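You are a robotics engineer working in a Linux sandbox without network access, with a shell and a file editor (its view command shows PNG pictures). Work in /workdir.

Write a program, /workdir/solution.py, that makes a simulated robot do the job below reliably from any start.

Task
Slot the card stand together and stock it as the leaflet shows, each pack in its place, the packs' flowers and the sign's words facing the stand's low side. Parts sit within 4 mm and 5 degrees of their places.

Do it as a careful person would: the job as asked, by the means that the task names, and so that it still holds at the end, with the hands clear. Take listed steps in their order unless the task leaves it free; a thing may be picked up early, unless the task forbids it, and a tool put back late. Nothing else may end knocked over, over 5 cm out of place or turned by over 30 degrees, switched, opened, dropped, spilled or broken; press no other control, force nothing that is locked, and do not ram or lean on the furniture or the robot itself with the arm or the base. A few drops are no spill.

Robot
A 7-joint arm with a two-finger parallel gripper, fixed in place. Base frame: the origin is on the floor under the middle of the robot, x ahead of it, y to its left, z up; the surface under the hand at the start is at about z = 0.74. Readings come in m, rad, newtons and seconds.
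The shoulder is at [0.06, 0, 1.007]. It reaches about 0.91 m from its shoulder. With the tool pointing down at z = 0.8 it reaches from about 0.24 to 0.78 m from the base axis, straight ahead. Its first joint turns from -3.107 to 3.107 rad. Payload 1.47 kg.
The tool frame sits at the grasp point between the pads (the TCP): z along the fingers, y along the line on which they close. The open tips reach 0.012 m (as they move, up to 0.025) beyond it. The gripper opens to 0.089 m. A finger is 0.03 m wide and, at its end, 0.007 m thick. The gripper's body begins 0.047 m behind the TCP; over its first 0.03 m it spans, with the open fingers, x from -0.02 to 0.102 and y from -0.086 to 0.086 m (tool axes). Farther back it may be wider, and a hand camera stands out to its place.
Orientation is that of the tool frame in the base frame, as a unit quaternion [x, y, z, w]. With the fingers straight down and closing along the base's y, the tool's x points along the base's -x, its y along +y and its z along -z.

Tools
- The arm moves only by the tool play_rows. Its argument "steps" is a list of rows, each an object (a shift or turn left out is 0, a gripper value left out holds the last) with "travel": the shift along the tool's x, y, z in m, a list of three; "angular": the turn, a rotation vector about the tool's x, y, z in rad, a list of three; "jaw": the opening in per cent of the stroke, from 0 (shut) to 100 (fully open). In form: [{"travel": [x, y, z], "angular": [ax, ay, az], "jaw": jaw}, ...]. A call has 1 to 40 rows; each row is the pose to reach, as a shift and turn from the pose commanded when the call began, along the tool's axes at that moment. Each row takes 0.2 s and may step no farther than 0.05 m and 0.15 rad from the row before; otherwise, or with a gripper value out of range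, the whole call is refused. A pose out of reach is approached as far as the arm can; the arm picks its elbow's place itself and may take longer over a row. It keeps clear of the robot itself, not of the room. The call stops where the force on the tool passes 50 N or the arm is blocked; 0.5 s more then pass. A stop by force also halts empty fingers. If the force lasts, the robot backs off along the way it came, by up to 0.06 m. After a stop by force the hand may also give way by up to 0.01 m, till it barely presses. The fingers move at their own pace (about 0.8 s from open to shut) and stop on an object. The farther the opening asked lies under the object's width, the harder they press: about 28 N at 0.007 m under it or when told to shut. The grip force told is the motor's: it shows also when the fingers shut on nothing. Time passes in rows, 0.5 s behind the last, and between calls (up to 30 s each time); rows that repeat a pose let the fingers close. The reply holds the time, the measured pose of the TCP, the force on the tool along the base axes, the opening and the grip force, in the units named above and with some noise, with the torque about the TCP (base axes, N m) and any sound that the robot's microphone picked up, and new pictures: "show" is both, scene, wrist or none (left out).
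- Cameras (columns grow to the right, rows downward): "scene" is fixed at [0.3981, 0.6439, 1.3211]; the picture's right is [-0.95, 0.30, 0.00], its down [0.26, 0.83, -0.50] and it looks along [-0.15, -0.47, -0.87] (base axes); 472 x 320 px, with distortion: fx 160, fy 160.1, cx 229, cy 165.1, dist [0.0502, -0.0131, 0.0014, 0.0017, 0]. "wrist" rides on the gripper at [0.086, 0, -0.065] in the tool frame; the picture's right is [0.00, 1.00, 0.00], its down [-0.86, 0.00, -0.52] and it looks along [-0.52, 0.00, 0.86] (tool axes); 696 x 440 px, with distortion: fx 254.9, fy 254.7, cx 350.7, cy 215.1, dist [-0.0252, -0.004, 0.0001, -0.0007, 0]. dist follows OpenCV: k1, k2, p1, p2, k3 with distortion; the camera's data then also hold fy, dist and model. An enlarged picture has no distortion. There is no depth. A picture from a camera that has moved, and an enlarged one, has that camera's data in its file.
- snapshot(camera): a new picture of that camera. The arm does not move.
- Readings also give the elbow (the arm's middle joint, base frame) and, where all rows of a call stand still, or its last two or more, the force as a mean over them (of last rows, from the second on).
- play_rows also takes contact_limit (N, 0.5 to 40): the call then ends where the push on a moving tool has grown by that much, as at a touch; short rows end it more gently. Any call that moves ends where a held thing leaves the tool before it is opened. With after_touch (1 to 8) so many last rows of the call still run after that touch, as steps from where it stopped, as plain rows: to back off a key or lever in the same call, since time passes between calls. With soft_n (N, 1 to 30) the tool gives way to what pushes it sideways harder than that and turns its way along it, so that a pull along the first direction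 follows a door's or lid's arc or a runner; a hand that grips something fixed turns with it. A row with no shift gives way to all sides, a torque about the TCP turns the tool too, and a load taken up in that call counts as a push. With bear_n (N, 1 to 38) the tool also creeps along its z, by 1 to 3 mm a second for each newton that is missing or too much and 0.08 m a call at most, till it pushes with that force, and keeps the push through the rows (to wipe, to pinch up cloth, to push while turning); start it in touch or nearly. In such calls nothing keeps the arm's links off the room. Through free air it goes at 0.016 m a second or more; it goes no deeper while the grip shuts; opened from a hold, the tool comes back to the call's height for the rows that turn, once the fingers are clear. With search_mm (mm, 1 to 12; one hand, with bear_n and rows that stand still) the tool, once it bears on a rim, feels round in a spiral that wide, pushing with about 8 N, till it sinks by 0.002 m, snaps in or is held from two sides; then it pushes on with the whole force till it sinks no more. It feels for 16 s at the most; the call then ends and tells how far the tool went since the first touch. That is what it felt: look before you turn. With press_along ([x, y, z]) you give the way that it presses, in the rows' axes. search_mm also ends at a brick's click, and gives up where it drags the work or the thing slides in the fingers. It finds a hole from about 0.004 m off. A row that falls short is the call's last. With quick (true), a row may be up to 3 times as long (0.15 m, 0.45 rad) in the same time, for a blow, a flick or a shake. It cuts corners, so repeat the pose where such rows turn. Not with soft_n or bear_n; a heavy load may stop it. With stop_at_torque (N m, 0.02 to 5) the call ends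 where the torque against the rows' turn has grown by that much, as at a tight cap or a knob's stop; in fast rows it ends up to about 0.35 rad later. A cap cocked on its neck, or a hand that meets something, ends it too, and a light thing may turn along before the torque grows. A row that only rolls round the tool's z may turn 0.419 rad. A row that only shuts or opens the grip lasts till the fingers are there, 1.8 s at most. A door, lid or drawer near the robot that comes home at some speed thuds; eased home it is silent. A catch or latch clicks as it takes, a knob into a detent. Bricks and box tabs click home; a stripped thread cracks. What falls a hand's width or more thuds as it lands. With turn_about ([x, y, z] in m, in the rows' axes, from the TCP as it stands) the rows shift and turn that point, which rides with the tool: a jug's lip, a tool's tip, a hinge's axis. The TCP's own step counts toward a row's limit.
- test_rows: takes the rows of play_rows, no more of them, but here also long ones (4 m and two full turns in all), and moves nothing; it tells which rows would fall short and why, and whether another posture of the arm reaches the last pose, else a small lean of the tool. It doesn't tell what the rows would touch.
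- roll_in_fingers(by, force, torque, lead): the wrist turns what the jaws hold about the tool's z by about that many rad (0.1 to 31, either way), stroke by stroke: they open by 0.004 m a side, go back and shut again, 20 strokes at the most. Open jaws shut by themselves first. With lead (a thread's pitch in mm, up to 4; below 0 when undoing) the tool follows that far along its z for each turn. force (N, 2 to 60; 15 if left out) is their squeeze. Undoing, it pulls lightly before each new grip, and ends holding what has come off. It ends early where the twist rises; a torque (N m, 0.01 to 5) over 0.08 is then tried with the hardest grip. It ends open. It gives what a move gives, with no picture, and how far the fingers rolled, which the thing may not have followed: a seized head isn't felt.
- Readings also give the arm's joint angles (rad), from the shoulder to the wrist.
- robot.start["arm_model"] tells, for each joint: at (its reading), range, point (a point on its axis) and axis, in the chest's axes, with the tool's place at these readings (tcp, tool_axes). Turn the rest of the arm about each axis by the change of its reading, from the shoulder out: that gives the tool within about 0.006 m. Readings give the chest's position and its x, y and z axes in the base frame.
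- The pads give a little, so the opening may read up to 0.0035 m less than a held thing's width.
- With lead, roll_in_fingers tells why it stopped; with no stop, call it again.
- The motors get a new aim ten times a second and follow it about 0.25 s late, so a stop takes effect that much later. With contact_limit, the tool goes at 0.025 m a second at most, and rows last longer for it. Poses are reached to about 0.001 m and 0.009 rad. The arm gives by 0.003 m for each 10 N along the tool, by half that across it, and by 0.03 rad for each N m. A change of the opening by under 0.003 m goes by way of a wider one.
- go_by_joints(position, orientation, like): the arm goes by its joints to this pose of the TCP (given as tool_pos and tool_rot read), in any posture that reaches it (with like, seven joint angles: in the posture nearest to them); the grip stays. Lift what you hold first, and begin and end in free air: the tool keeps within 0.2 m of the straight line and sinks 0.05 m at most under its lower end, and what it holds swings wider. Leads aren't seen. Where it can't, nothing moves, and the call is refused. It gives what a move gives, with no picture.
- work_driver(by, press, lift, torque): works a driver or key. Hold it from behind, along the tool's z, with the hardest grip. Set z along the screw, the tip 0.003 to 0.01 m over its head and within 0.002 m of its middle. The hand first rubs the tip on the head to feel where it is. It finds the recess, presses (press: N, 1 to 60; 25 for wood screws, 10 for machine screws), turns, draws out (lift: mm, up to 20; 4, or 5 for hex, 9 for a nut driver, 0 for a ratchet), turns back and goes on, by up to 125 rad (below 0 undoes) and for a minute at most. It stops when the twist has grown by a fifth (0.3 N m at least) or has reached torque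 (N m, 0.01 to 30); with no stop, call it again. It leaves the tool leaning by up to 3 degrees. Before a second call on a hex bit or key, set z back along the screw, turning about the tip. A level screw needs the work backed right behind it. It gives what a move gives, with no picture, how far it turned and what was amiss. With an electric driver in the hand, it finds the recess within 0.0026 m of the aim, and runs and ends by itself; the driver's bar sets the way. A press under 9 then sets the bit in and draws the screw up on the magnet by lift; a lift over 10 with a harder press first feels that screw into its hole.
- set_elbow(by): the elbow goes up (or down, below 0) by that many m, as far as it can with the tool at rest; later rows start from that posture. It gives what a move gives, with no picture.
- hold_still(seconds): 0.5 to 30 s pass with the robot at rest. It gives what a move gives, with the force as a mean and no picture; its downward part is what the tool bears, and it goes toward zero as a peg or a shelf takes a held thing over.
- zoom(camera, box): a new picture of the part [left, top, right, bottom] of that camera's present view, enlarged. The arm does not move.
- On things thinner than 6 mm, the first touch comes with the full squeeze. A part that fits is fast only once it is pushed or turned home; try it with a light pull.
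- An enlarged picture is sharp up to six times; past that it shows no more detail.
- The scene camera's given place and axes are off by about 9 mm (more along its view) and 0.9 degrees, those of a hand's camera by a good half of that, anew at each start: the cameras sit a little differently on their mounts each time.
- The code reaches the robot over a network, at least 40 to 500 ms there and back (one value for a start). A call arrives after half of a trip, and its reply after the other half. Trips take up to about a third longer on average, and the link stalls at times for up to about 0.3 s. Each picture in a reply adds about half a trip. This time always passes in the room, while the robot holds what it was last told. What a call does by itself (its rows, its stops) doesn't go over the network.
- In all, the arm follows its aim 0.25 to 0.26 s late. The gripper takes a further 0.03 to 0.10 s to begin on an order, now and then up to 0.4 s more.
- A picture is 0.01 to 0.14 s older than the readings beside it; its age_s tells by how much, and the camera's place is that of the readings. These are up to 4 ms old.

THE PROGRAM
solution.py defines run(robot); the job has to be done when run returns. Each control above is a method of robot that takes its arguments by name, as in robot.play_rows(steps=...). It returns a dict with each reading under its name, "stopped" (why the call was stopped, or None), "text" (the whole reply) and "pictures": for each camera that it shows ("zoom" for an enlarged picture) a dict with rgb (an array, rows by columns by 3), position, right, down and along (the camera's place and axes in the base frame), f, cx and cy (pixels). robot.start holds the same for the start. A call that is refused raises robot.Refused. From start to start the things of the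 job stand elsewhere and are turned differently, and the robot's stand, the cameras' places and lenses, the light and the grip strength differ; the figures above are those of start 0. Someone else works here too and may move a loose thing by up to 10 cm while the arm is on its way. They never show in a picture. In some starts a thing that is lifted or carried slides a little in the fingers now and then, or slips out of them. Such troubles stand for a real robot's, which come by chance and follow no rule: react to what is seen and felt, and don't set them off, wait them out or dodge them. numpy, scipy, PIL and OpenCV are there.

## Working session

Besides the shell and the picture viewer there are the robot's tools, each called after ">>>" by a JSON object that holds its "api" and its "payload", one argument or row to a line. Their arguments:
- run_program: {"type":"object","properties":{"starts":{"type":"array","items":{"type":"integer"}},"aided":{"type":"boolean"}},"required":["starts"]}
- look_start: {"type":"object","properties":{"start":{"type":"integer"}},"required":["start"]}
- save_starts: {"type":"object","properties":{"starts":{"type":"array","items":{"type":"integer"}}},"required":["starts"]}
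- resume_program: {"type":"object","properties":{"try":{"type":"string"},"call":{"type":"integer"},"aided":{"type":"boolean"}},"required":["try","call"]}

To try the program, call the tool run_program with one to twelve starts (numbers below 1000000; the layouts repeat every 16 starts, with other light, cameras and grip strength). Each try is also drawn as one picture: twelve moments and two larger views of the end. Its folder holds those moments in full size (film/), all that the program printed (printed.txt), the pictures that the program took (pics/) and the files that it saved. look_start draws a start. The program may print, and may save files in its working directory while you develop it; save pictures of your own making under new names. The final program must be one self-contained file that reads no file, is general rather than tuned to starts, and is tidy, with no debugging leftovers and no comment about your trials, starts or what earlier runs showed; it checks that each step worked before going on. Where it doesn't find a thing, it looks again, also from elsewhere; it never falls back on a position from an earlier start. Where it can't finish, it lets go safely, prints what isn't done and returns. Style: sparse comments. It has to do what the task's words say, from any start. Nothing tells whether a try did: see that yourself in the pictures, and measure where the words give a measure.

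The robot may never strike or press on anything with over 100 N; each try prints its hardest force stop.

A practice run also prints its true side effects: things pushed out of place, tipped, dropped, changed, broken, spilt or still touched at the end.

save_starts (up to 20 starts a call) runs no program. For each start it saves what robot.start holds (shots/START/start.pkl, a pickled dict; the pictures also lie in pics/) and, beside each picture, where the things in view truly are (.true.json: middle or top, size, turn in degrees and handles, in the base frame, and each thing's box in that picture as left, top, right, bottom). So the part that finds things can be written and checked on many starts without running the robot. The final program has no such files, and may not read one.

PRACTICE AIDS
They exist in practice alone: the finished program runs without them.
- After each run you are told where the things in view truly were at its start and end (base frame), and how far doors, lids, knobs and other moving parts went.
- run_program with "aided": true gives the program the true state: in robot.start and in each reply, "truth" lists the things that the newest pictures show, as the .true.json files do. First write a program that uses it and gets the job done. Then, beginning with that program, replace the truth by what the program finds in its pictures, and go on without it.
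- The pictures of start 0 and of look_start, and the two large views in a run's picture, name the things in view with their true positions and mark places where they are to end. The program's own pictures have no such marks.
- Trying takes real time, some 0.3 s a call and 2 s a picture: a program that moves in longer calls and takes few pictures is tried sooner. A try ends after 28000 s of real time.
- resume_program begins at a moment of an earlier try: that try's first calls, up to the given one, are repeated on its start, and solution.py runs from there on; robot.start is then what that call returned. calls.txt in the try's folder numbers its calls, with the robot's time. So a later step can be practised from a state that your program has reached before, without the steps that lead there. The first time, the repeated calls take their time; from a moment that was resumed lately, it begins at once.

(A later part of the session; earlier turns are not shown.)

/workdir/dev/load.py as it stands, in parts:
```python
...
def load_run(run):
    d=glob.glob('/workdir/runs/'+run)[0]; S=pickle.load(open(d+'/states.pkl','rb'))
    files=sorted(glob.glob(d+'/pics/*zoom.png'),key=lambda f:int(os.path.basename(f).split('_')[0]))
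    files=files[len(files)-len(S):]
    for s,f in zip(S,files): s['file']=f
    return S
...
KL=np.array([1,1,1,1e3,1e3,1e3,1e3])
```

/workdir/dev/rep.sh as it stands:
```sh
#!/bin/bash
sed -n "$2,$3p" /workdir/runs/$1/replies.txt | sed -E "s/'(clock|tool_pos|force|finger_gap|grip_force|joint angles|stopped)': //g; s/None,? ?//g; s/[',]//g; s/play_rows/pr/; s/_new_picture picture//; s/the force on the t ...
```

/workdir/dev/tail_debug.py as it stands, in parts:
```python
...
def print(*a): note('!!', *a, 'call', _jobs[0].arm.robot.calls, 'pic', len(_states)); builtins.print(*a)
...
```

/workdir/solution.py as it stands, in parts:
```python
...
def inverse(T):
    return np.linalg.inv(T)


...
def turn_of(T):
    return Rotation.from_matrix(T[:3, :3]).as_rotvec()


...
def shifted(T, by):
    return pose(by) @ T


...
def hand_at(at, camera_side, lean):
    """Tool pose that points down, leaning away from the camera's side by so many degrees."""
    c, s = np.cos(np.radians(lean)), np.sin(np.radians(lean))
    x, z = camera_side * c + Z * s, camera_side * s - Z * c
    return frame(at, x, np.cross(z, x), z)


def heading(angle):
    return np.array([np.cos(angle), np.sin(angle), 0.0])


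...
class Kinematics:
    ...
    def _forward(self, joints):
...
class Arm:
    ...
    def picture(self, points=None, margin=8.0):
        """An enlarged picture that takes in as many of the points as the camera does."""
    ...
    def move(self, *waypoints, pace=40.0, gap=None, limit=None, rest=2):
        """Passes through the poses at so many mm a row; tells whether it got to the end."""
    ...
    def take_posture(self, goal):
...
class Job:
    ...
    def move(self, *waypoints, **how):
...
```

>>> {"api": "run_program", "payload": {
  "starts": [0,4,6,16],
  "aided": true
}}

```text
start 0: the program ran to its end; ended at 945 s after 538 calls; force stops 0; side effects: none; picture: runs/015_start0/film.png
truly, at the start (base frame, m): stepped side middle [0.571, 0.313, 0.819], turned 45.0 degrees; stepped side middle [0.603, 0.281, 0.819], turned -135.0 degrees; low panel middle [0.226, 0.58, 0.782], turned -45.0 degrees; tall panel middle [0.252, 0.606, 0.797], turned -45.0 degrees; tall panel middle [0.279, 0.632, 0.797], turned -45.0 degrees; tall panel middle [0.305, 0.658, 0.797], turned -45.0 degrees; stand shelf middle [0.189, 0.542, 0.761], turned -44.0 degrees; divider middle [0.429, 0.174, 0.782], turned 45.0 degrees; stand shelf middle [0.156, 0.51, 0.761], turned -47.0 degrees; divider middle [0.46, 0.142, 0.782], turned 45.0 degrees; stand shelf middle [0.124, 0.477, 0.761], turned -44.0 degrees; divider middle [0.492, 0.11, 0.782], turned 45.0 degrees; pink card pack middle [0.721, 0.159, 0.804], turned -45.0 degrees; green card pack middle [0.692, 0.265, 0.804], turned -45.0 degrees; yellow card pack middle [0.682, 0.12, 0.804], turned -45.0 degrees; blue card pack middle [0.759, 0.198, 0.804], turned -45.0 degrees
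truly, at the end (base frame, m): stepped side middle [0.357, 0.434, 0.82], turned 45.0 degrees; stepped side middle [0.475, 0.314, 0.82], turned 45.0 degrees; low panel middle [0.388, 0.346, 0.801], turned -46.0 degrees; tall panel middle [0.407, 0.364, 0.816], turned -46.0 degrees; tall panel middle [0.425, 0.383, 0.846], turned -46.0 degrees; tall panel middle [0.443, 0.401, 0.876], turned -46.0 degrees; stand shelf middle [0.435, 0.392, 0.859], turned -46.0 degrees; stand shelf middle [0.416, 0.374, 0.829], turned -45.0 degrees; divider middle [0.416, 0.374, 0.854], turned 45.0 degrees; stand shelf middle [0.398, 0.356, 0.799], turned -46.0 degrees; divider middle [0.434, 0.392, 0.884], turned 44.0 degrees; pink card pack middle [0.369, 0.385, 0.856], turned -46.0 degrees; green card pack middle [0.427, 0.326, 0.856], turned -46.0 degrees; yellow card pack middle [0.387, 0.404, 0.886], turned -45.0 degrees; blue card pack middle [0.446, 0.344, 0.886], turned -45.0 degrees; purple card pack middle [0.406, 0.421, 0.916], turned -46.0 degrees
left side: it has slid in the fingers
sign: the hand cannot get hold of it
The stand is built and stocked.
real 1370 cpu 54

start 4: the program ran to its end; ended at 916 s after 483 calls; force stops 0; side effects: none; picture: runs/015_start4/film.png
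truly, at the start (base frame, m): stepped side middle [0.606, 0.207, 0.819], turned 45.0 degrees; stepped side middle [0.639, 0.175, 0.819], turned -135.0 degrees; low panel middle [0.262, 0.474, 0.782], turned -45.0 degrees; tall panel middle [0.288, 0.5, 0.797], turned -45.0 degrees; tall panel middle [0.314, 0.526, 0.797], turned -45.0 degrees; tall panel middle [0.34, 0.552, 0.797], turned -45.0 degrees; stand shelf middle [0.224, 0.436, 0.761], turned -44.0 degrees; divider middle [0.464, 0.068, 0.782], turned 45.0 degrees; stand shelf middle [0.192, 0.404, 0.761], turned -47.0 degrees; divider middle [0.496, 0.036, 0.782], turned 45.0 degrees; stand shelf middle [0.159, 0.371, 0.761], turned -44.0 degrees; divider middle [0.528, 0.004, 0.782], turned 45.0 degrees; pink card pack middle [0.756, 0.053, 0.804], turned -45.0 degrees; green card pack middle [0.728, 0.159, 0.804], turned -45.0 degrees; yellow card pack middle [0.717, 0.014, 0.804], turned -45.0 degrees; blue card pack middle [0.795, 0.092, 0.804], turned -45.0 degrees
truly, at the end (base frame, m): stepped side middle [0.391, 0.327, 0.82], turned 45.0 degrees; stepped side middle [0.51, 0.208, 0.82], turned 45.0 degrees; low panel middle [0.423, 0.239, 0.801], turned -45.0 degrees; tall panel middle [0.441, 0.258, 0.816], turned -45.0 degrees; tall panel middle [0.46, 0.276, 0.846], turned -45.0 degrees; tall panel middle [0.478, 0.295, 0.876], turned -45.0 degrees; stand shelf middle [0.469, 0.285, 0.859], turned -45.0 degrees; divider middle [0.433, 0.249, 0.824], turned 45.0 degrees; stand shelf middle [0.451, 0.267, 0.829], turned -45.0 degrees; divider middle [0.431, 0.247, 0.882], turned 45.0 degrees; stand shelf middle [0.433, 0.249, 0.799], turned -45.0 degrees; divider middle [0.528, 0.004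, 0.782], turned 45.0 degrees; pink card pack middle [0.756, 0.053, 0.804], turned -45.0 degrees; green card pack middle [0.728, 0.159, 0.804], turned -45.0 degrees; yellow card pack middle [0.717, 0.014, 0.804], turned -45.0 degrees; blue card pack middle [0.795, 0.092, 0.804], turned -45.0 degrees
front divider: it was not found
front divider: it met something on its way in
front divider: it met something on its way in
front divider: it met something on its way in
front divider: it met something on its way in
front divider: it met something on its way in
Stopped: the front divider could not be put in its place.
Not done: front divider, middle divider, back divider, pink pack, green pack, yellow pack, blue pack, purple pack, orange pack, sign.
real 1214 cpu 71

start 6: the program ran to its end; ended at 755 s after 379 calls; force stops 0; side effects: none; picture: runs/015_start6/film.png
truly, at the start (base frame, m): stepped side middle [0.571, 0.384, 0.819], turned 45.0 degrees; stepped side middle [0.603, 0.351, 0.819], turned -135.0 degrees; low panel middle [0.226, 0.651, 0.782], turned -45.0 degrees; tall panel middle [0.252, 0.677, 0.797], turned -45.0 degrees; tall panel middle [0.279, 0.703, 0.797], turned -45.0 degrees; tall panel middle [0.305, 0.729, 0.797], turned -45.0 degrees; stand shelf middle [0.189, 0.613, 0.761], turned -44.0 degrees; divider middle [0.429, 0.245, 0.782], turned 45.0 degrees; stand shelf middle [0.156, 0.581, 0.761], turned -47.0 degrees; divider middle [0.46, 0.213, 0.782], turned 45.0 degrees; stand shelf middle [0.124, 0.548, 0.761], turned -44.0 degrees; divider middle [0.492, 0.181, 0.782], turned 45.0 degrees; pink card pack middle [0.721, 0.23, 0.804], turned -45.0 degrees; green card pack middle [0.692, 0.336,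 0.804], turned -45.0 degrees; yellow card pack middle [0.682, 0.191, 0.804], turned -45.0 degrees; blue card pack middle [0.759, 0.269, 0.804], turned -45.0 degrees
truly, at the end (base frame, m): stepped side middle [0.356, 0.503, 0.82], turned 45.0 degrees; stepped side middle [0.475, 0.384, 0.82], turned 45.0 degrees; low panel middle [0.226, 0.651, 0.782], turned -45.0 degrees; tall panel middle [0.461, 0.504, 0.79], turned -45.0 degrees; tall panel middle [0.279, 0.703, 0.797], turned -45.0 degrees; tall panel middle [0.305, 0.729, 0.797], turned -45.0 degrees; stand shelf middle [0.433, 0.463, 0.859], turned -45.0 degrees; divider middle [0.429, 0.245, 0.782], turned 45.0 degrees; stand shelf middle [0.415, 0.444, 0.829], turned -45.0 degrees; divider middle [0.46, 0.213, 0.782], turned 45.0 degrees; stand shelf middle [0.397, 0.426, 0.799], turned -45.0 degrees; divider middle [0.492, 0.181, 0.782], turned 45.0 degrees; pink card pack middle [0.721, 0.23, 0.804], turned -45.0 degrees; green card pack middle [0.692, 0.336, 0.804], turned -45.0 degrees; yellow card pack middle [0.682, 0.191, 0.804], turned -45.0 degrees; blue card pack middle [0.759, 0.269, 0.804], turned -45.0 degrees
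front tall panel: it met something on its way in
front tall panel: it met something on its way in
front tall panel: it met something on its way in
front tall panel: it met something on its way in
front tall panel: it met something on its way in
front tall panel: it met something on its way in
front tall panel: the hand cannot get hold of it
front tall panel: the hand cannot get hold of it
Stopped: the front tall panel could not be put in its place.
Not done: front tall panel, middle tall panel, back tall panel, low panel, front divider, middle divider, back divider, pink pack, green pack, yellow pack, blue pack, purple pack, orange pack, sign.
real 1017 cpu 119

start 16: the program ran to its end; ended at 1299 s after 720 calls; force stops 0; side effects: none; picture: runs/015_start16/film.png
truly, at the start (base frame, m): stepped side middle [0.571, 0.313, 0.819], turned 45.0 degrees; stepped side middle [0.603, 0.281, 0.819], turned -135.0 degrees; low panel middle [0.226, 0.58, 0.782], turned -45.0 degrees; tall panel middle [0.252, 0.606, 0.797], turned -45.0 degrees; tall panel middle [0.279, 0.632, 0.797], turned -45.0 degrees; tall panel middle [0.305, 0.658, 0.797], turned -45.0 degrees; stand shelf middle [0.189, 0.542, 0.761], turned -44.0 degrees; divider middle [0.429, 0.174, 0.782], turned 45.0 degrees; stand shelf middle [0.156, 0.51, 0.761], turned -47.0 degrees; divider middle [0.46, 0.142, 0.782], turned 45.0 degrees; stand shelf middle [0.124, 0.477, 0.761], turned -44.0 degrees; divider middle [0.492, 0.11, 0.782], turned 45.0 degrees; pink card pack middle [0.721, 0.159, 0.804], turned -45.0 degrees; green card pack middle [0.692, 0.265, 0.804], turned -45.0 degrees; yellow card pack middle [0.682, 0.12, 0.804], turned -45.0 degrees; blue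 card pack middle [0.759, 0.198, 0.804], turned -45.0 degrees
truly, at the end (base frame, m): stepped side middle [0.356, 0.433, 0.82], turned 45.0 degrees; stepped side middle [0.474, 0.314, 0.82], turned 45.0 degrees; low panel middle [0.388, 0.345, 0.801], turned -45.0 degrees; tall panel middle [0.406, 0.364, 0.816], turned -45.0 degrees; tall panel middle [0.424, 0.382, 0.846], turned -45.0 degrees; tall panel middle [0.443, 0.401, 0.876], turned -45.0 degrees; stand shelf middle [0.433, 0.392, 0.859], turned -45.0 degrees; stand shelf middle [0.416, 0.373, 0.829], turned -45.0 degrees; divider middle [0.415, 0.373, 0.854], turned 45.0 degrees; stand shelf middle [0.397, 0.355, 0.799], turned -45.0 degrees; pink card pack middle [0.368, 0.385, 0.856], turned -45.0 degrees; green card pack middle [0.426, 0.326, 0.856], turned -45.0 degrees; yellow card pack middle [0.386, 0.401, 0.886], turned -45.0 degrees; blue card pack middle [0.445, 0.343, 0.886], turned -45.0 degrees; purple card pack middle [0.404, 0.422, 0.916], turned -45.0 degrees; orange card pack middle [0.464, 0.362, 0.916], turned -45.0 degrees
front shelf: the fingers did not close on it as planned
front shelf: it has slid in the fingers
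front tall panel: the fingers did not close on it as planned
front tall panel: it met something on its way in
front tall panel: the fingers did not close on it as planned
back tall panel: the fingers did not close on it as planned
low panel: the fingers did not close on it as planned
middle divider: it has slid in the fingers
yellow pack: it has slid in the fingers
blue pack: the fingers did not close on it as planned
blue pack: it has slid in the fingers
purple pack: it has slid in the fingers
orange pack: the fingers did not close on it as planned
Not done: middle divider, back divider.
real 1777 cpu 57
```

View /workdir/runs/015_start0/film.png

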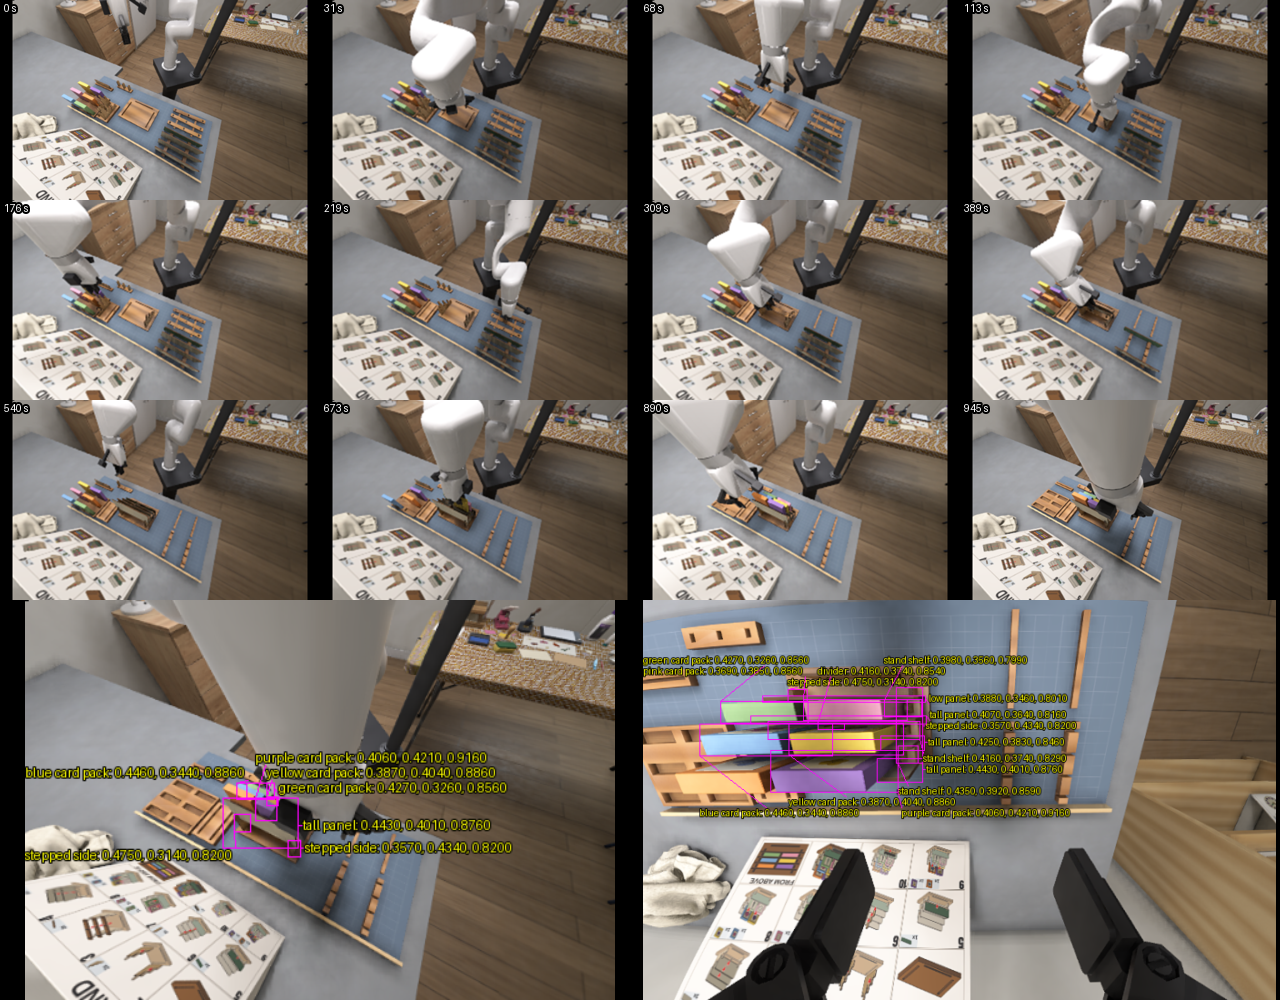

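```bash
cd /workdir && cat > dev/lg.sh <<'EOF'
#!/bin/bash
# lg.sh RUN from-regex to-regex
sed -n "/$2/,/$3/p" /workdir/runs/$1/log.txt | sed -E 's/ +/ /g; s/\[ /[/g; s/ \]/]/g; s/(\.[0-9])[0-9]+([] ,])/\1\2/2g; s/stopped in row/stop/' | cut -c1-${4:-150}
EOF
chmod +x dev/lg.sh; dev/lg.sh 015_start0 '^orient' '^lens' | head -12; dev/lg.sh 015_start0 '^left side' '!!'; dev/lg.sh 015_start0 '^orange pack' 'zzz'
```

```text
orient foot [0.972, 0.9]
orient pack [1.177, 1.0]
orient pack [1.212, 1.0]
orient pack [1.212, 1.0]
orient pack [1.212, 1.1]
orient pack [1.193, 1.0]
orient pack [1.196, 1.0]
orient sign [1.007, 0.9]
hues [-78.97 49.3 31.9 -11.4 76.9 -145.9]
lens [-1.55 -1.3 1.2 -4.3 3.1 2.3 1.0] [413.8 372.0 751.2] [0. 0. 45.0] [-14.0 -2.4 -0.0] [0. 0. -0.3] [318.6 852.5 9.5]
orient side [0.986, 0.4, 0.3, 0.3]
hues []
left side 68.5 call 47
 hold True 6.0 20.0 [26. 0. 114.17] [180. 0. 0.] lean 0
 look 0.98 [-0.1 -0.0 -0.0] [-0.0 -0.0 -0.0]
 gap 6.3 6.0 [-0.6, -0.2, -0.3] [0.57 0.1 -0.3] [-0.0 -0.0 -0.1]
 group 0.95
 held 0.9 [-0.25 -0.1 0.0] [-0.1 0.0 0.0]
 foot 0.97 [0.0 -0.3 -0.2] [-0.0 -0.0 0.0]
 held 0.86 [-0.0 -0.1 -0.0] [-0.1 0.0 0.0]
 foot 0.98 [-0.0 0.0 0.0] [-0.0 -0.0 -0.0]
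 down [-0. 0.44 10.6] [0. 0.0 0.1] [-0.4, -0.7, -0.2] stop 12:
 held 0.88 [-0.0 0.1 0.0] [0.1 0.0 -0.0]
 foot 0.98 [0.0 0.0 0.1] [-0.0 -0.0 -0.0]
 down [-0.25 0.6 10.2] [0.1 0.0 0.1] [-0.3, 0.1, -0.9] stop 8: 
 held 0.87 [0.0 -0.0 0.0] [-0.0 0.0 0.0]
 foot 0.98 [0.3 0.2 -0.1] [-0.0 -0.0 -0.0]
 down [0.42 0.6 12.9] [0.1 0.0 -0.2] [-0.3, -0.3, 0.3] stop 8: 
!! left side: it has slid in the fingers call 73 pic 29
orange pack 769.9 call 448
 hold True 18.0 32.0 [0. 5. 105.5] [127.28 -127.2 0.] lean 1
 look 0.8 [0.24 0.1 -0.0] [0.1 -0.1 -0.0]
 gap 17.6 18.0 [0.0, -0.4, 0.1] [-0.66 -0.3 0.3] [-0.0 0.1 -0.1]
 group 0.89
 held 0.77 [-0.0 0.3 -0.0] [0.1 -0.0 -0.0]
 foot 0.97 [-0.1 -0.2 -0.1] [0. -0. 0.0]
 held 0.81 [-0.4 0.0 -0.1] [0. 0.3 0.1]
 foot 0.97 [0.0 0.0 -0.1] [0.0 -0. 0.0]
 down [0.9 -0.46 0.1] [0.0 -0.1 0.2] [-1.3, -0.9, 4.4] None
 foot 0.96 [0.6 0.3 0.0] [0.0 0.0 -0.0]
 seen 0.96 [2.7 1.2 -1.4] [0.7 -0.4 0.1]
orient pack [1.257, 1.1, 1.0, 1.0]
hues []
sign 810.0 call 470
 hold True 4.0 18.0 [-0. 70.1 51.19] [104.0 -104.0 37.8] lean 39
 look 0.95 [0.2 1.2 -0.0] [-0.0 0. 0.1]
 gap 4.1 4.0 [-0.6, -0.7, 0.1] [-0.05 -0.5 0.1] [-0.0 0.2 0.1]
 group 0.93
 held 0.9 [-0.22 -0.1 0.2] [-0.1 0.0 -0.2]
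 foot 0.9 [0.19 -0.2 0.0] [-0. -0. -0.0]
 held 0.93 [0.0 -0.0 0.0] [-0.0 0.0 -0.1]
 foot 0.9 [0.18 -0.6 0.0] [-0.0 0. -0.3]
 down [-0.08 0.1 14.5] [-0.0 -3.3 -0.1] [-0.9, -1.1, 0.7] stop 9: 
 held 0.93 [-0.0 -0. 0.0] [-0.0 0.0 -0.1]
 foot 0.91 [-0.2 -0.1 0.0] [-0. 0. -0.0]
 down [-0.11 0.4 13.9] [-0.0 -3.3 -0.2] [-0.2, -1.4, 0.2] stop 8: 
 held 0.93 [0.1 0. 0.0] [-0. 0.0 0.0]
 foot 0.9 [0.03 -0.0 0.0] [-0. 0. -0.]
 down [1.17 0.7 15.2] [-0.0 -3.3 -0.1] [-0.7, -0.7, 0.9] stop 8: 
 held 0.93 [-0.2 0. 0.] [-0. -0.0 -0.1]
 foot 0.91 [0.3 0.2 -0.0] [0. 0. -0.0]
 down [-0.46 0.1 10.2] [-0.1 -3.3 -0.0] [0.4, -0.6, -0.7] None
 foot 0.94 [0.1 0.7 -0.0] [-0. -0. 0.2]
 seen 0.94 [3.0 -1.4 -1.2] [-3.6 -2.3 -1.6]
 foot 0.95 [-0.0 -0.4 0.2] [-0.0 0.0 -0.0]
 seen 0.86 [3.0 -1.2 -1.8] [-3.7 -2.0 -1.6]
 foot 0.92 [-0.1 0.1 0.2] [-0.0 0.0 -0.0]
 seen 0.81 [3.8 -1.3 -2.2] [-3.6 -2.8 -1.5]
 foot 0.95 [-0.0 0.4 0.2] [-0.0 0. 0.0]
 seen 0.8 [3.75 -1.7 -2.7] [-3.7 -2.4 -1.6]
orient sign [1.116, 0.9, 0.9, 0.9]
hues []
!! sign: the hand cannot get hold of it call 513 pic 199
 foot 0.92 [-0.0 0.1 -0.0] [0. 0. 0.0]
 foot 0.96 [-0.0 0.0 -0.0] [-0.0 -0. 0.0]
 seen 0.97 [2.2 2.0 -4.] [0.3 -1.0 0.0]
 foot 0.96 [-0.0 -0.0 -0.0] [-0. -0. -0.0]
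 seen 0.92 [-0.7 0.0 -0.5] [-1.3 1.7 -0.5]
orient sign [1.173, 1.0, 0.9, 0.9]
hues []
 foot 0.95 [-0.0 -0.0 0.4] [0.0 0.0 -0.0]
review side 0.89 [0.2 0.1 -0.3] [-0.1 0.1 -0.1] 
review side 0.89 [-0.2 -0.1 -0.6] [0.3 0.2 0.3] 
review shelf 0.88 [0.1 -0.6 0.0] [0.0 1.6 -0.0] 
review shelf 0.84 [0.1 -0.0 0.2] [-0.2 -0.7 -0.0] 
review shelf 0.82 [0.1 -0.3 0.2] [0.0 0.0 -0.0] 
review tall panel 0.95 [0. -0.2 -0.7] [0.2 0.1 -0.0] 
review tall panel 0.95 [0.1 0.1 -0.7] [0.1 0.1 -0.0] 
review tall panel 0.95 [0.1 0.2 -0.8] [0.1 0.2 0.0] 
review low panel 0.96 [-0.1 -0.3 -0.7] [0.0 0.1 -0.1] 
review divider 0.79 [-0.3 0.7 -0.0] [1.1 0.9 -0.1] 
review divider 0.74 [-0.3 0.2 -0.5] [0.5 0.4 -1.0] 
review divider 0.69 [0.1 0.0 -0.] [0.3 0.5 1.2] 
review pack 0.94 [-0.3 -0.5 -0.8] [0.2 0.4 -0.3] 1.0
review pack 0.94 [-0.2 -0.4 -0.9] [0.1 0.5 -0.0] 1.0
review pack 0.94 [0.6 -0.1 -1.0] [0.1 0.3 0.5] 1.0
review pack 0.9 [-0.23 -0.4 -1.2] [-0.0 0.7 0.0] 1.0
review pack 0.91 [0.7 -1.3 -1.2] [0.0 -0.1 -0.0] 1.0
review pack 0.91 [1.5 -0.2 -1.5] [0.4 0.1 0.1] 1.0
review sign 0.91 [0.3 -0.1 0.4] [0.1 -0.2 0.0] 0.45
!! The stand is built and stocked. call 538 pic 206
```

```bash
cd /workdir && dev/lg.sh 015_start6 '^front tall' '!!'; dev/rep.sh 015_start6 $(grep -m1 '!!' runs/015_start6/log.txt | sed -E 's/.*call ([0-9]+).*/\1/' | awk '{print $1-6, $1}'); dev/lg.sh 015_start4 '^front divider' '!!'; dev/rep.sh 015_start0 62 72; grep -B3 '!!' runs/015_start16/log.txt | cut -c1-110 | grep -v '^--' | head -60
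```

```text
front tall panel 273.5 call 162
 hold True 4.0 18.0 [-0. -10.59 95.7] [-113.4 -113.4 -25.1] lean 25
 look 0.95 [0.0 -0.3 -0.0] [0.0 -0. -0.0]
 gap 4.1 4.0 [-0.3, 0.3, 0.4] [-0.26 -0.4 0.1] [0.0 0.1 0.2]
 group 0.91
 held 0.94 [-0.6 -0.4 -0.1] [-0.1 0.2 -0.0]
 foot 0.96 [-0.0 -0.4 -0.1] [0. 0. -0.0]
!! front tall panel: it met something on its way in call 175 pic 70
169 zoom [pick close_up ] 0 {} []
170 pr [advance pick] 5 {285.7 [0.2599 0.6686 0.8706] [0.0 -0.1 0.3] 0.0041 25.8 [0.84 0.829 0.501 1.302 0.058 0.908 -1.222] } []
171 pr [insert travel] 15 {289.3 [0.4124 0.4243 1.0313] [-0.9 0.5 -1.2] 0.0041 25.7 [0.295 0.283 0.478 1.59 0.319 1.326 -1.682] } []
172 zoom [align close_up ] 0 {} []
173 zoom [insert align ] 0 {} []
174 pr [advance insert] 1 {290.3 [0.413 0.4253 1.0323] [0.0 0.1 -0.1] 0.0041 25.7 [0.297 0.286 0.478 1.581 0.318 1.328 -1.681] } []
175 pr [advance insert] 40 {297.6 [0.4139 0.4276 0.9099] [-0.7 -1.2 -0.3] 0.0041 25.7 [0.307 0.387 0.475 1.803 0.312 1.023 -1.775] "stopped in row 34: "} []
front divider 477.4 call 253
 hold True 6.0 20.0 [-11. 0. 68.93] [179.5 0. 12.5] lean 8
 look 0.92 [-0.1 0.0 -0.0] [0.1 0.0 -1.1]
 gap 5.7 6.0 [0.3, 0.3, -0.1] [-0.15 -0.2 0.2] [-0.0 0.2 -0.1]
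 group 0.86
 held 0.86 [-0.1 -0.1 0.1] [-0.0 -0.1 -0.0]
 foot 0.95 [-0.0 0.0 0.0] [0.0 0. 0.0]
 held 0.0 [-0. 0. 0.] [0. 0. -0.]
 foot 0.95 [-0.0 0.1 -0.0] [0.0 0.0 0.0]
 down [0.53 -0.2 -0.5] [-0.0 0.0 -0.3] [-1.1, -1.9, 3.8] None
 foot 0.95 [0.1 -0.2 -0.1] [0.0 -0.0 -0.0]
 seen 0.74 [0.1 -0.4 0.3] [-0.8 0.4 -3.0]
 foot 0.97 [-0.0 0.1 0.1] [0.0 -0. 0.0]
 seen 0.77 [0.4 -0.8 -0.2] [-0.6 0.3 -1.4]
 foot 0.96 [-0.1 0.0 -0.1] [0.0 -0.0 0.0]
 seen 0.73 [0.5 -0.6 0.0] [-0.3 0.0 -0.1]
 foot 0.95 [0. -0.0 -0.0] [0.0 -0.0 -0.]
 seen 0.74 [0.6 -0.6 0.0] [-0.3 0.0 -0.0]
!! front divider: it was not found call 369 pic 142
62 zoom [insert align ] 0 {} []
63 pr [advance insert] 18 {113.0 [0.3743 0.4503 0.8785] [-0.4 -0.7 -0.2] 0.0063 26.7 [1.204 0.363 -0.272 1.848 0.122 0.942 0.091] "stopped in row 12: "} []
64 pr [advance insert] 5 {114.5 [0.3744 0.4502 0.883] [0.0 -0.3 0.1] 0.0063 27.5 [1.206 0.356 -0.274 1.845 0.119 0.953 0.093] } []
65 zoom [align close_up ] 0 {} []
66 zoom [insert align ] 0 {} []
67 pr [advance insert] 14 {117.0 [0.3742 0.4503 0.8782] [-0.3 0.1 -0.9] 0.0063 27.4 [1.201 0.363 -0.269 1.848 0.12 0.942 0.093] "stopped in row 8: "} []
68 pr [advance insert] 5 {118.6 [0.3743 0.4503 0.8846] [0.7 -0.1 -0.2] 0.0063 27.1 [1.203 0.353 -0.269 1.843 0.117 0.956 0.094] } []
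69 zoom [align close_up ] 0 {} []
70 zoom [insert align ] 0 {} []
71 pr [advance insert] 15 {121.1 [0.3749 0.4511 0.8808] [-0.3 -0.3 0.3] 0.0063 26.5 [1.199 0.363 -0.267 1.84 0.119 0.953 0.103] "stopped in row 8: "} []
72 pr [advance insert] 5 {122.7 [0.375 0.451 0.8862] [0.1 0.6 0.1] 0.0063 27.2 [1.199 0.354 -0.267 1.836 0.115 0.962 0.105] } []
  hold True 20.6 34.6 [-0.   -6.6  24.62] [-119.27 -119.27  -15.7 ] lean 15
  look 0.95 [ 0.58 -0.29 -0.02] [-0.01 -0.03 -0.16]
  gap 34.2 20.6 [0.6, -0.1, -0.7] [1.33 1.56 2.2 ] [-0.05  0.14 -0.09]
!! front shelf: the fingers did not close on it as planned call 97 pic 34
  gap 21.0 20.6 [-0.1, -0.5, 0.3] [ 0.96 -0.23 -0.88] [0.03 0.1  0.08]
  group 0.88
    TRUE SLIP stand shelf [-0.31  0.02 -2.8 ] 0
!! front shelf: it has slid in the fingers call 111 pic 40
  hold True 4.0 18.0 [ -0.   -10.59  95.71] [-113.44 -113.44  -25.15] lean 25
  look 0.95 [ 0.01  0.14 -0.03] [ 0.06 -0.12  0.  ]
  gap 18.2 4.0 [-0.2, 0.8, -1.0] [ 2.93 -1.75  0.74] [ 0.19 -0.   -0.15]
!! front tall panel: the fingers did not close on it as planned call 207 pic 75
  group 0.87
  held 0.95 [ 0.7 -0.3 -0.1] [-0.11 -0.41  0.03]
  foot 0.97 [ 0.38  0.44 -0.09] [ 0.   -0.   -0.04]
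!! front tall panel: it met something on its way in call 226 pic 82
hues []
  hold True 4.0 18.0 [ -0.   -10.59  95.71] [-113.44 -113.44  -25.15] lean 25
  gap 17.8 4.0 [0.9, 0.4, 0.7] [ 1.01 -1.49 -1.84] [ 0.25 -0.17  0.26]
!! front tall panel: the fingers did not close on it as planned call 242 pic 85
  hold True 4.0 18.0 [ -0.   -10.59  95.71] [-113.44 -113.44  -25.15] lean 25
  look 0.97 [-0.04 -0.01 -0.04] [ 0.08 -0.18  0.02]
  gap 17.7 4.0 [0.3, 1.3, -0.2] [ 1.4  -1.58 -2.86] [-0.39 -0.12  0.17]
!! back tall panel: the fingers did not close on it as planned call 293 pic 104
  look 0.94 [-0.27 -0.12  0.09] [-0.01  0.25 -0.09]
  gap 4.1 4.0 [-0.2, -0.3, 0.2] [-0.77 -0.62 -0.17] [ 0.11 -0.1  -0.09]
  group 0.48
!! low panel: the fingers did not close on it as planned call 327 pic 116
  gap 5.9 6.0 [-0.2, 0.1, 0.0] [-0.14 -0.84 -0.94] [ 0.11 -0.17  0.03]
  group 0.88
    TRUE SLIP divider [-0.14  0.13 -2.86] 1
!! middle divider: it has slid in the fingers call 383 pic 138
  gap 18.1 18.0 [0.9, -0.9, -0.1] [-2.04  0.14  0.06] [-0.    0.24 -0.03]
  group 0.89
    TRUE SLIP yellow card pack [ 0.09  1.12 -4.44] 2
!! yellow pack: it has slid in the fingers call 492 pic 177
  hold True 18.0 32.0 [ -0.    11.6  104.63] [ 119.27 -119.27   15.7 ] lean 15
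  look 0.9 [ 0.03 -0.79 -0.02] [-0.15 -0.24 -0.3 ]
  gap 32.0 18.0 [0.2, -0.7, -0.1] [0.4  2.6  2.03] [-0.21  0.   -0.24]
!! blue pack: the fingers did not close on it as planned call 532 pic 189
  gap 17.6 18.0 [0.0, -0.3, 0.3] [-1.06  0.49 -0.29] [-0.06 -0.24 -0.08]
  group 0.72
    TRUE SLIP blue card pack [0.7  0.93 1.91] 1
!! blue pack: it has slid in the fingers call 548 pic 195
  held 0.83 [-0.13  0.19 -0.01] [0.09 0.22 0.15]
  foot 0.96 [-0.14 -0.06 -0.18] [ 0.01 -0.   -0.03]
  down [-0.01 -0.01  4.52] [-0.25  0.21 -0.32] [0.4, -1.1, 0.1] stopped in row 27:
!! purple pack: it has slid in the fingers call 603 pic 215
  hold True 18.0 32.0 [  0.    5.  105.5] [ 127.28 -127.28    0.  ] lean 1
  look 0.89 [ 0.28  0.05 -0.05] [ 0.09 -0.14  0.08]
  gap 31.8 18.0 [0.4, -0.9, -0.6] [ 1.16 -2.2  -3.09] [-0.04  0.02 -0.09]
!! orange pack: the fingers did not close on it as planned call 646 pic 227
review pack 0.94 [ 1.2   0.16 -1.05] [ 0.3  -0.05 -0.09] 1.25
review sign 0.91 [-0.46  0.27  0.39] [-0.67  0.78  0.06] 0.45
review divider 0.0 [0. 0. 0.] [ 0.  0. -0.] 
!! Not done: middle divider, back divider. call 720 pic 254
```

```bash
cd /workdir && dev/rep.sh 015_start16 197 207 170; cat > /tmp/t2.py <<'EOF'
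exec(open('/workdir/dev/load.py').read())
for r in ('015_start16','015_start0','015_start6'):
    S=load_run(r); B=np.array([s['biases'][-1] for s in S]); print(r,B.mean(0)*KL[:6],B.std(0)*KL[:6]); print(B[60:66]*KL[:6])
EOF
python3 /tmp/t2.py; sed -n 200,206p runs/015_start16/calls.txt | cut -c1-300
```

```text
197 pr [advance insert] 23 {341.5 [0.4386 0.3864 0.8843] [-0.8 -1.2 5.6] 0.0209 27.3 [0.564 0.344 0.152 1.859 0.255 0.983 -1.798] } []
198 pr [insert release set_gap] 2 {343.1 [0.4384 0.3863 0.8843] [0.5 -0.3 0.0] 0.0296 0.1 [0.564 0.344 0.154 1.859 0.253 0.986 -1.796] } []
199 pr [insert release] 7 {345.1 [0.4384 0.3858 0.9183] [-0.1 0.2 -0.5] 0.0296 0.0 [0.557 0.3 0.157 1.817 0.246 1.066 -1.777] } []
200 pr [look_at travel] 9 {347.5 [0.5576 0.4436 0.9817] [0.4 0.1 0.3] 0.0887 0.0 [0.604 0.803 0.129 0.843 0.084 1.513 -1.67] } []
201 zoom [glances look_at ] 0 {} []
202 pr [look_again travel] 14 {351.8 [0.228 0.5632 0.9212] [0.0 -0.2 -0.2] 0.0182 0.0 [0.841 0.349 0.356 1.831 0.379 0.852 -1.426] } []
203 zoom [advance look_again ] 0 {} []
204 pr [pick travel] 6 {353.7 [0.2614 0.5958 0.894] [-0.4 0.1 -0.1] 0.0182 0.1 [0.853 0.529 0.333 1.649 0.321 0.866 -1.422] } []
205 pr [advance pick] 12 {356.6 [0.2568 0.5994 0.8488] [-0.2 0.8 -1.0] 0.0182 0.1 [0.89 0.593 0.305 1.677 0.347 0.771 -1.463] } []
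206 pr [advance pick set_gap] 2 {357.6 [0.257 0.5994 0.8491] [0.4 -0.1 -0.5] 0.0182 0.1 [0.89 0.593 0.305 1.677 0.347 0.771 -1.463] } []
207 pr [advance pick] 9 {360.0 [0.2597 0.5991 0.8932] [-1.1 -0.3 0.1] 0.0182 0.0 [0.88 0.532 0.309 1.639 0.333 0.866 -1.426] } []
015_start16 [-0.94  0.5   0.15  0.28  0.73 -1.85] [0.31 0.24 0.16 0.79 0.79 0.82]
[[-1.22  0.75  0.13 -0.77  0.67 -0.98]
 [-1.19  0.79  0.03 -0.47  0.52 -0.67]
 [-1.2   0.79  0.02 -0.42  0.56 -0.67]
 [-1.3   0.68 -0.13 -0.09  1.36 -2.4 ]
 [-1.32  0.55 -0.07  0.43  0.03 -2.35]
 [-1.09  0.23  0.06 -0.89  0.78 -2.18]]
015_start0 [-0.87 -0.49  0.2  -0.5   1.61  0.44] [0.27 0.28 0.17 0.71 0.77 0.76]
[[-1.19 -0.34  0.26 -1.49  2.72  2.07]
 [-1.19 -0.34  0.26 -1.49  2.72  2.07]
 [-1.16 -0.13  0.37 -1.24  0.9   1.8 ]
 [-1.16 -0.13  0.47 -1.24  0.9   1.8 ]
 [-1.   -0.36  0.07  0.24  0.83  0.82]
 [-1.01 -0.36  0.07  0.2   0.93  0.85]]
015_start6 [ 0.88 -0.11  0.18  1.01 -0.24  0.83] [0.32 0.22 0.15 0.78 0.82 0.88]
[[ 0.57  0.02  0.26  0.92 -0.08 -0.15]
 [ 0.57  0.02  0.26  0.93 -0.07 -0.19]
 [ 0.66 -0.11  0.12 -0.23 -1.75  2.02]
 [ 0.67 -0.11  0.12 -0.16 -1.74  2.09]
 [ 0.53 -0.17  0.28  1.76  1.48  0.6 ]
 [ 0.81  0.08  0.54  2.61 -0.72 -0.53]]
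200 347.5 s play_rows
201 347.6 s zoom
202 351.8 s play_rows
203 351.8 s zoom
204 353.7 s play_rows
205 356.6 s play_rows
206 357.6 s play_rows
```

```bash
cd /workdir && cat src/[a-c]_*.py > solution.py && cat >> solution.py <<'EOF'

np.set_printoptions(precision=1, suppress=True, linewidth=200)
def run(robot):
    arm = Arm(robot)
    Arm._note_aim = lambda s, aim: setattr(s, 'aim', aim)
    def res():
        E = arm.pose @ inverse(arm.aim)
        return '%s%s' % ((arm.pose - arm.aim)[:3, 3], turn_of(E) * 1000)
    side = heading(2.36)
    A = hand_at((228, 563, 1000), side, 25)
    arm.take_posture(hand_at((450, 400, 1050), side, 10)); a = res(); arm.reply = robot.hold_still(seconds=1.5); print('joints', a, res())
    arm.move(rest=2); print('null', res())
    for name, T, how in (('far', A, dict(rest=3)), ('side', shifted(A, (33, 33, -27)), dict(rest=3)), ('down', shifted(A, (33, 33, -72)), dict(rest=1, pace=4.9, limit=5)),
                         ('far', hand_at((412, 424, 1050), side, 25), dict(rest=3)), ('down', hand_at((412, 424, 950), side, 25), dict(pace=4, limit=5)),
                         ('up', hand_at((412, 424, 955), side, 25), dict(pace=2)), ('x', hand_at((413, 425, 955), side, 25), dict(pace=2))):
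        arm.move(T, **how); a = res(); arm.reply = robot.hold_still(seconds=2); print(name, a, res())
    print(arm.reply['text'][:0])
EOF
```

```text
(no output)
```

>>> {"api": "run_program", "payload": {
  "starts": [16,6],
  "aided": true
}}

```text
start 16: the program ran to its end; ended at 42 s after 17 calls; force stops 0; side effects: none; picture: runs/016_start16/film.png
truly, at the start (base frame, m): stepped side middle [0.571, 0.313, 0.819], turned 45.0 degrees; stepped side middle [0.603, 0.281, 0.819], turned -135.0 degrees; low panel middle [0.226, 0.58, 0.782], turned -45.0 degrees; tall panel middle [0.252, 0.606, 0.797], turned -45.0 degrees; tall panel middle [0.279, 0.632, 0.797], turned -45.0 degrees; tall panel middle [0.305, 0.658, 0.797], turned -45.0 degrees; stand shelf middle [0.189, 0.542, 0.761], turned -44.0 degrees; divider middle [0.429, 0.174, 0.782], turned 45.0 degrees; stand shelf middle [0.156, 0.51, 0.761], turned -47.0 degrees; divider middle [0.46, 0.142, 0.782], turned 45.0 degrees; stand shelf middle [0.124, 0.477, 0.761], turned -44.0 degrees; divider middle [0.492, 0.11, 0.782], turned 45.0 degrees; pink card pack middle [0.721, 0.159, 0.804], turned -45.0 degrees; green card pack middle [0.692, 0.265, 0.804], turned -45.0 degrees; yellow card pack middle [0.682, 0.12, 0.804], turned -45.0 degrees; blue card pack middle [0.759, 0.198, 0.804], turned -45.0 degrees
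truly, at the end (base frame, m): stepped side middle [0.571, 0.313, 0.819], turned 45.0 degrees; stepped side middle [0.603, 0.281, 0.819], turned -135.0 degrees; low panel middle [0.226, 0.58, 0.782], turned -45.0 degrees; tall panel middle [0.252, 0.606, 0.797], turned -45.0 degrees; tall panel middle [0.279, 0.632, 0.797], turned -45.0 degrees; tall panel middle [0.305, 0.658, 0.797], turned -45.0 degrees; stand shelf middle [0.189, 0.542, 0.761], turned -44.0 degrees; stand shelf middle [0.156, 0.51, 0.761], turned -47.0 degrees; divider middle [0.46, 0.142, 0.782], turned 45.0 degrees; stand shelf middle [0.124, 0.477, 0.761], turned -44.0 degrees; divider middle [0.492, 0.11, 0.782], turned 45.0 degrees; pink card pack middle [0.721, 0.159, 0.804], turned -45.0 degrees; green card pack middle [0.692, 0.265, 0.804], turned -45.0 degrees; yellow card pack middle [0.682, 0.12, 0.804], turned -45.0 degrees; blue card pack middle [0.759, 0.198, 0.804], turned -45.0 degrees; purple card pack middle [0.614, 0.187, 0.804], turned -45.0 degrees
joints [-0.4 -0.5 -0.2][ 1.1  3.5 -0.5] [-0.8  0.3  0.1][-1.4  2.2  2.2]
null [-0.8  0.2  0.1][-1.4  2.2  2.2]
far [-3.2 -1.5 -1.4][2.3 1.7 0.3] [-3.  -1.6 -1.3][2.3 1.7 0.3]
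side [-2.6 -0.8 -1.6][2.3 1.7 0.3] [-2.6 -0.8 -1.6][2.3 1.7 0.3]
down [-1.9  0.2 -0.4][2.3 1.7 0.3] [-1.9  0.2 -0.2][2.3 1.7 0.3]
far [-2.4 -0.6 -2. ][2.3 1.7 0.3] [-2.5 -0.6 -2.1][2.3 1.7 0.3]
down [-1.5 -0.1 -0.6][2.3 1.7 0.3] [-1.5 -0.1 -0.5][2.3 1.7 0.3]
up [-0.3  0.5  0.2][2.3 1.7 0.3] [-0.4  0.5  0.1][2.3 1.7 0.3]
x [-0.6 -0.2  0.1][2.3 1.7 0.3] [-0.6 -0.2  0.1][2.3 1.7 0.3]

start 6: the program ran to its end; ended at 41 s after 17 calls; force stops 0; side effects: none; picture: runs/016_start6/film.png
truly, at the start (base frame, m): stepped side middle [0.571, 0.384, 0.819], turned 45.0 degrees; stepped side middle [0.603, 0.351, 0.819], turned -135.0 degrees; low panel middle [0.226, 0.651, 0.782], turned -45.0 degrees; tall panel middle [0.252, 0.677, 0.797], turned -45.0 degrees; tall panel middle [0.279, 0.703, 0.797], turned -45.0 degrees; tall panel middle [0.305, 0.729, 0.797], turned -45.0 degrees; stand shelf middle [0.189, 0.613, 0.761], turned -44.0 degrees; divider middle [0.429, 0.245, 0.782], turned 45.0 degrees; stand shelf middle [0.156, 0.581, 0.761], turned -47.0 degrees; divider middle [0.46, 0.213, 0.782], turned 45.0 degrees; stand shelf middle [0.124, 0.548, 0.761], turned -44.0 degrees; divider middle [0.492, 0.181, 0.782], turned 45.0 degrees; pink card pack middle [0.721, 0.23, 0.804], turned -45.0 degrees; green card pack middle [0.692, 0.336, 0.804], turned -45.0 degrees; yellow card pack middle [0.682, 0.191, 0.804], turned -45.0 degrees; blue card pack middle [0.759, 0.269, 0.804], turned -45.0 degrees
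truly, at the end (base frame, m): stepped side middle [0.571, 0.384, 0.819], turned 45.0 degrees; stepped side middle [0.603, 0.351, 0.819], turned -135.0 degrees; low panel middle [0.226, 0.651, 0.782], turned -45.0 degrees; tall panel middle [0.252, 0.677, 0.797], turned -45.0 degrees; tall panel middle [0.279, 0.703, 0.797], turned -45.0 degrees; tall panel middle [0.305, 0.729, 0.797], turned -45.0 degrees; stand shelf middle [0.189, 0.613, 0.761], turned -44.0 degrees; divider middle [0.429, 0.245, 0.782], turned 45.0 degrees; stand shelf middle [0.156, 0.581, 0.761], turned -47.0 degrees; divider middle [0.46, 0.213, 0.782], turned 45.0 degrees; stand shelf middle [0.124, 0.548, 0.761], turned -44.0 degrees; divider middle [0.492, 0.181, 0.782], turned 45.0 degrees; pink card pack middle [0.721, 0.23, 0.804], turned -45.0 degrees; green card pack middle [0.692, 0.336, 0.804], turned -45.0 degrees; yellow card pack middle [0.682, 0.191, 0.804], turned -45.0 degrees; blue card pack middle [0.759, 0.269, 0.804], turned -45.0 degrees
joints [ 1.2 -1.1  0.3][ 3.3  1.7 -0.7] [ 0.7 -0.7 -0.1][ 5.1  0.9 -0.9]
null [ 0.7 -0.7 -0.1][ 5.1  0.9 -0.9]
far [ 0.3 -1.7 -0.1][-3.1 -1.3 -1. ] [ 0.4 -1.7  0. ][-3.1 -1.3 -1. ]
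side [ 0.2 -0.7 -0.5][-3.1 -1.3 -1. ] [ 0.2 -0.7 -0.5][-3.1 -1.3 -1. ]
down [ 0.5 -0.2 -0.2][-3.1 -1.3 -1. ] [ 0.5 -0.1 -0.1][-3.1 -1.3 -1. ]
far [ 0.3 -0.5  0.3][-3.1 -1.3 -1. ] [ 0.3 -0.5  0.2][-3.1 -1.3 -1. ]
down [0.7 0.3 0. ][-3.1 -1.3 -1. ] [0.7 0.3 0.1][-3.1 -1.3 -1. ]
up [0.7 0.1 0.2][-3.1 -1.3 -1. ] [0.7 0.1 0.1][-3.1 -1.3 -1. ]
x [ 0.2 -0.1  0. ][-3.1 -1.3 -1. ] [ 0.2 -0.1  0. ][-3.1 -1.3 -1. ]
```

```bash
cd /workdir && cat src/[a-c]_*.py > solution.py && cat >> solution.py <<'EOF'

np.set_printoptions(precision=1, suppress=True, linewidth=200)
def run(robot):
    arm = Arm(robot); f = open('log.txt', 'w')
    Arm._note_aim = lambda s, aim: setattr(s, 'aim', aim)
    def res():
        T = arm.picture(np.zeros((1, 3))).tool
        q = np.array(arm.reply['joint angles']); F, J = arm.kinematics._forward(q)
        return '%s%s fk%s %s' % ((T - arm.aim)[:3, 3], turn_of(T @ inverse(arm.aim)) * 1000, (F - T)[:3, 3], (q * 1000).astype(int))
    side = heading(2.36)
    A = hand_at((228, 563, 1000), side, 25); B = hand_at((412, 424, 1000), side, 25)
    arm.take_posture(B); print('joints', res(), file=f)
    g = dict(pace=4, limit=5)
    for name, T, how in [('A', A, {}), ('A0', A, {}), ('A-1', shifted(A, -Z), {}), ('A', A, {}), ('B', B, {}), ('A', A, {}), ('B', B, {}), ('Aslow', A, dict(pace=12)), ('B', B, dict(rest=8))] + [
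            ('dn', shifted(B, -30 * Z), g), ('dn2', shifted(B, -60 * Z), g), ('up', B, {})] * 2 + [('x', shifted(B, k * X), {}) for k in (1, 2, 3, 2, 1, 0)]:
        arm.move(T, **how); print(name, res(), file=f, flush=True)
EOF
```

```text
(no output)
```

>>> {"api": "run_program", "payload": {
  "starts": [16],
  "aided": true
}}

```text
start 16: the program ran to its end; ended at 47 s after 44 calls; force stops 0; side effects: none; picture: runs/017_start16/film.png
truly, at the start (base frame, m): stepped side middle [0.571, 0.313, 0.819], turned 45.0 degrees; stepped side middle [0.603, 0.281, 0.819], turned -135.0 degrees; low panel middle [0.226, 0.58, 0.782], turned -45.0 degrees; tall panel middle [0.252, 0.606, 0.797], turned -45.0 degrees; tall panel middle [0.279, 0.632, 0.797], turned -45.0 degrees; tall panel middle [0.305, 0.658, 0.797], turned -45.0 degrees; stand shelf middle [0.189, 0.542, 0.761], turned -44.0 degrees; divider middle [0.429, 0.174, 0.782], turned 45.0 degrees; stand shelf middle [0.156, 0.51, 0.761], turned -47.0 degrees; divider middle [0.46, 0.142, 0.782], turned 45.0 degrees; stand shelf middle [0.124, 0.477, 0.761], turned -44.0 degrees; divider middle [0.492, 0.11, 0.782], turned 45.0 degrees; pink card pack middle [0.721, 0.159, 0.804], turned -45.0 degrees; green card pack middle [0.692, 0.265, 0.804], turned -45.0 degrees; yellow card pack middle [0.682, 0.12, 0.804], turned -45.0 degrees; blue card pack middle [0.759, 0.198, 0.804], turned -45.0 degrees
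truly, at the end (base frame, m): stepped side middle [0.571, 0.313, 0.819], turned 45.0 degrees; stepped side middle [0.603, 0.281, 0.819], turned -135.0 degrees; low panel middle [0.226, 0.58, 0.782], turned -45.0 degrees; tall panel middle [0.252, 0.606, 0.797], turned -45.0 degrees; tall panel middle [0.279, 0.632, 0.797], turned -45.0 degrees; tall panel middle [0.305, 0.658, 0.797], turned -45.0 degrees; stand shelf middle [0.189, 0.542, 0.761], turned -44.0 degrees; divider middle [0.429, 0.174, 0.782], turned 45.0 degrees; stand shelf middle [0.156, 0.51, 0.761], turned -47.0 degrees; divider middle [0.46, 0.142, 0.782], turned 45.0 degrees; stand shelf middle [0.124, 0.477, 0.761], turned -44.0 degrees; divider middle [0.492, 0.11, 0.782], turned 45.0 degrees; green card pack middle [0.692, 0.265, 0.804], turned -45.0 degrees; blue card pack middle [0.759, 0.198, 0.804], turned -45.0 degrees; purple card pack middle [0.614, 0.187, 0.804], turned -45.0 degrees; orange card pack middle [0.653, 0.226, 0.804], turned -45.0 degrees
```

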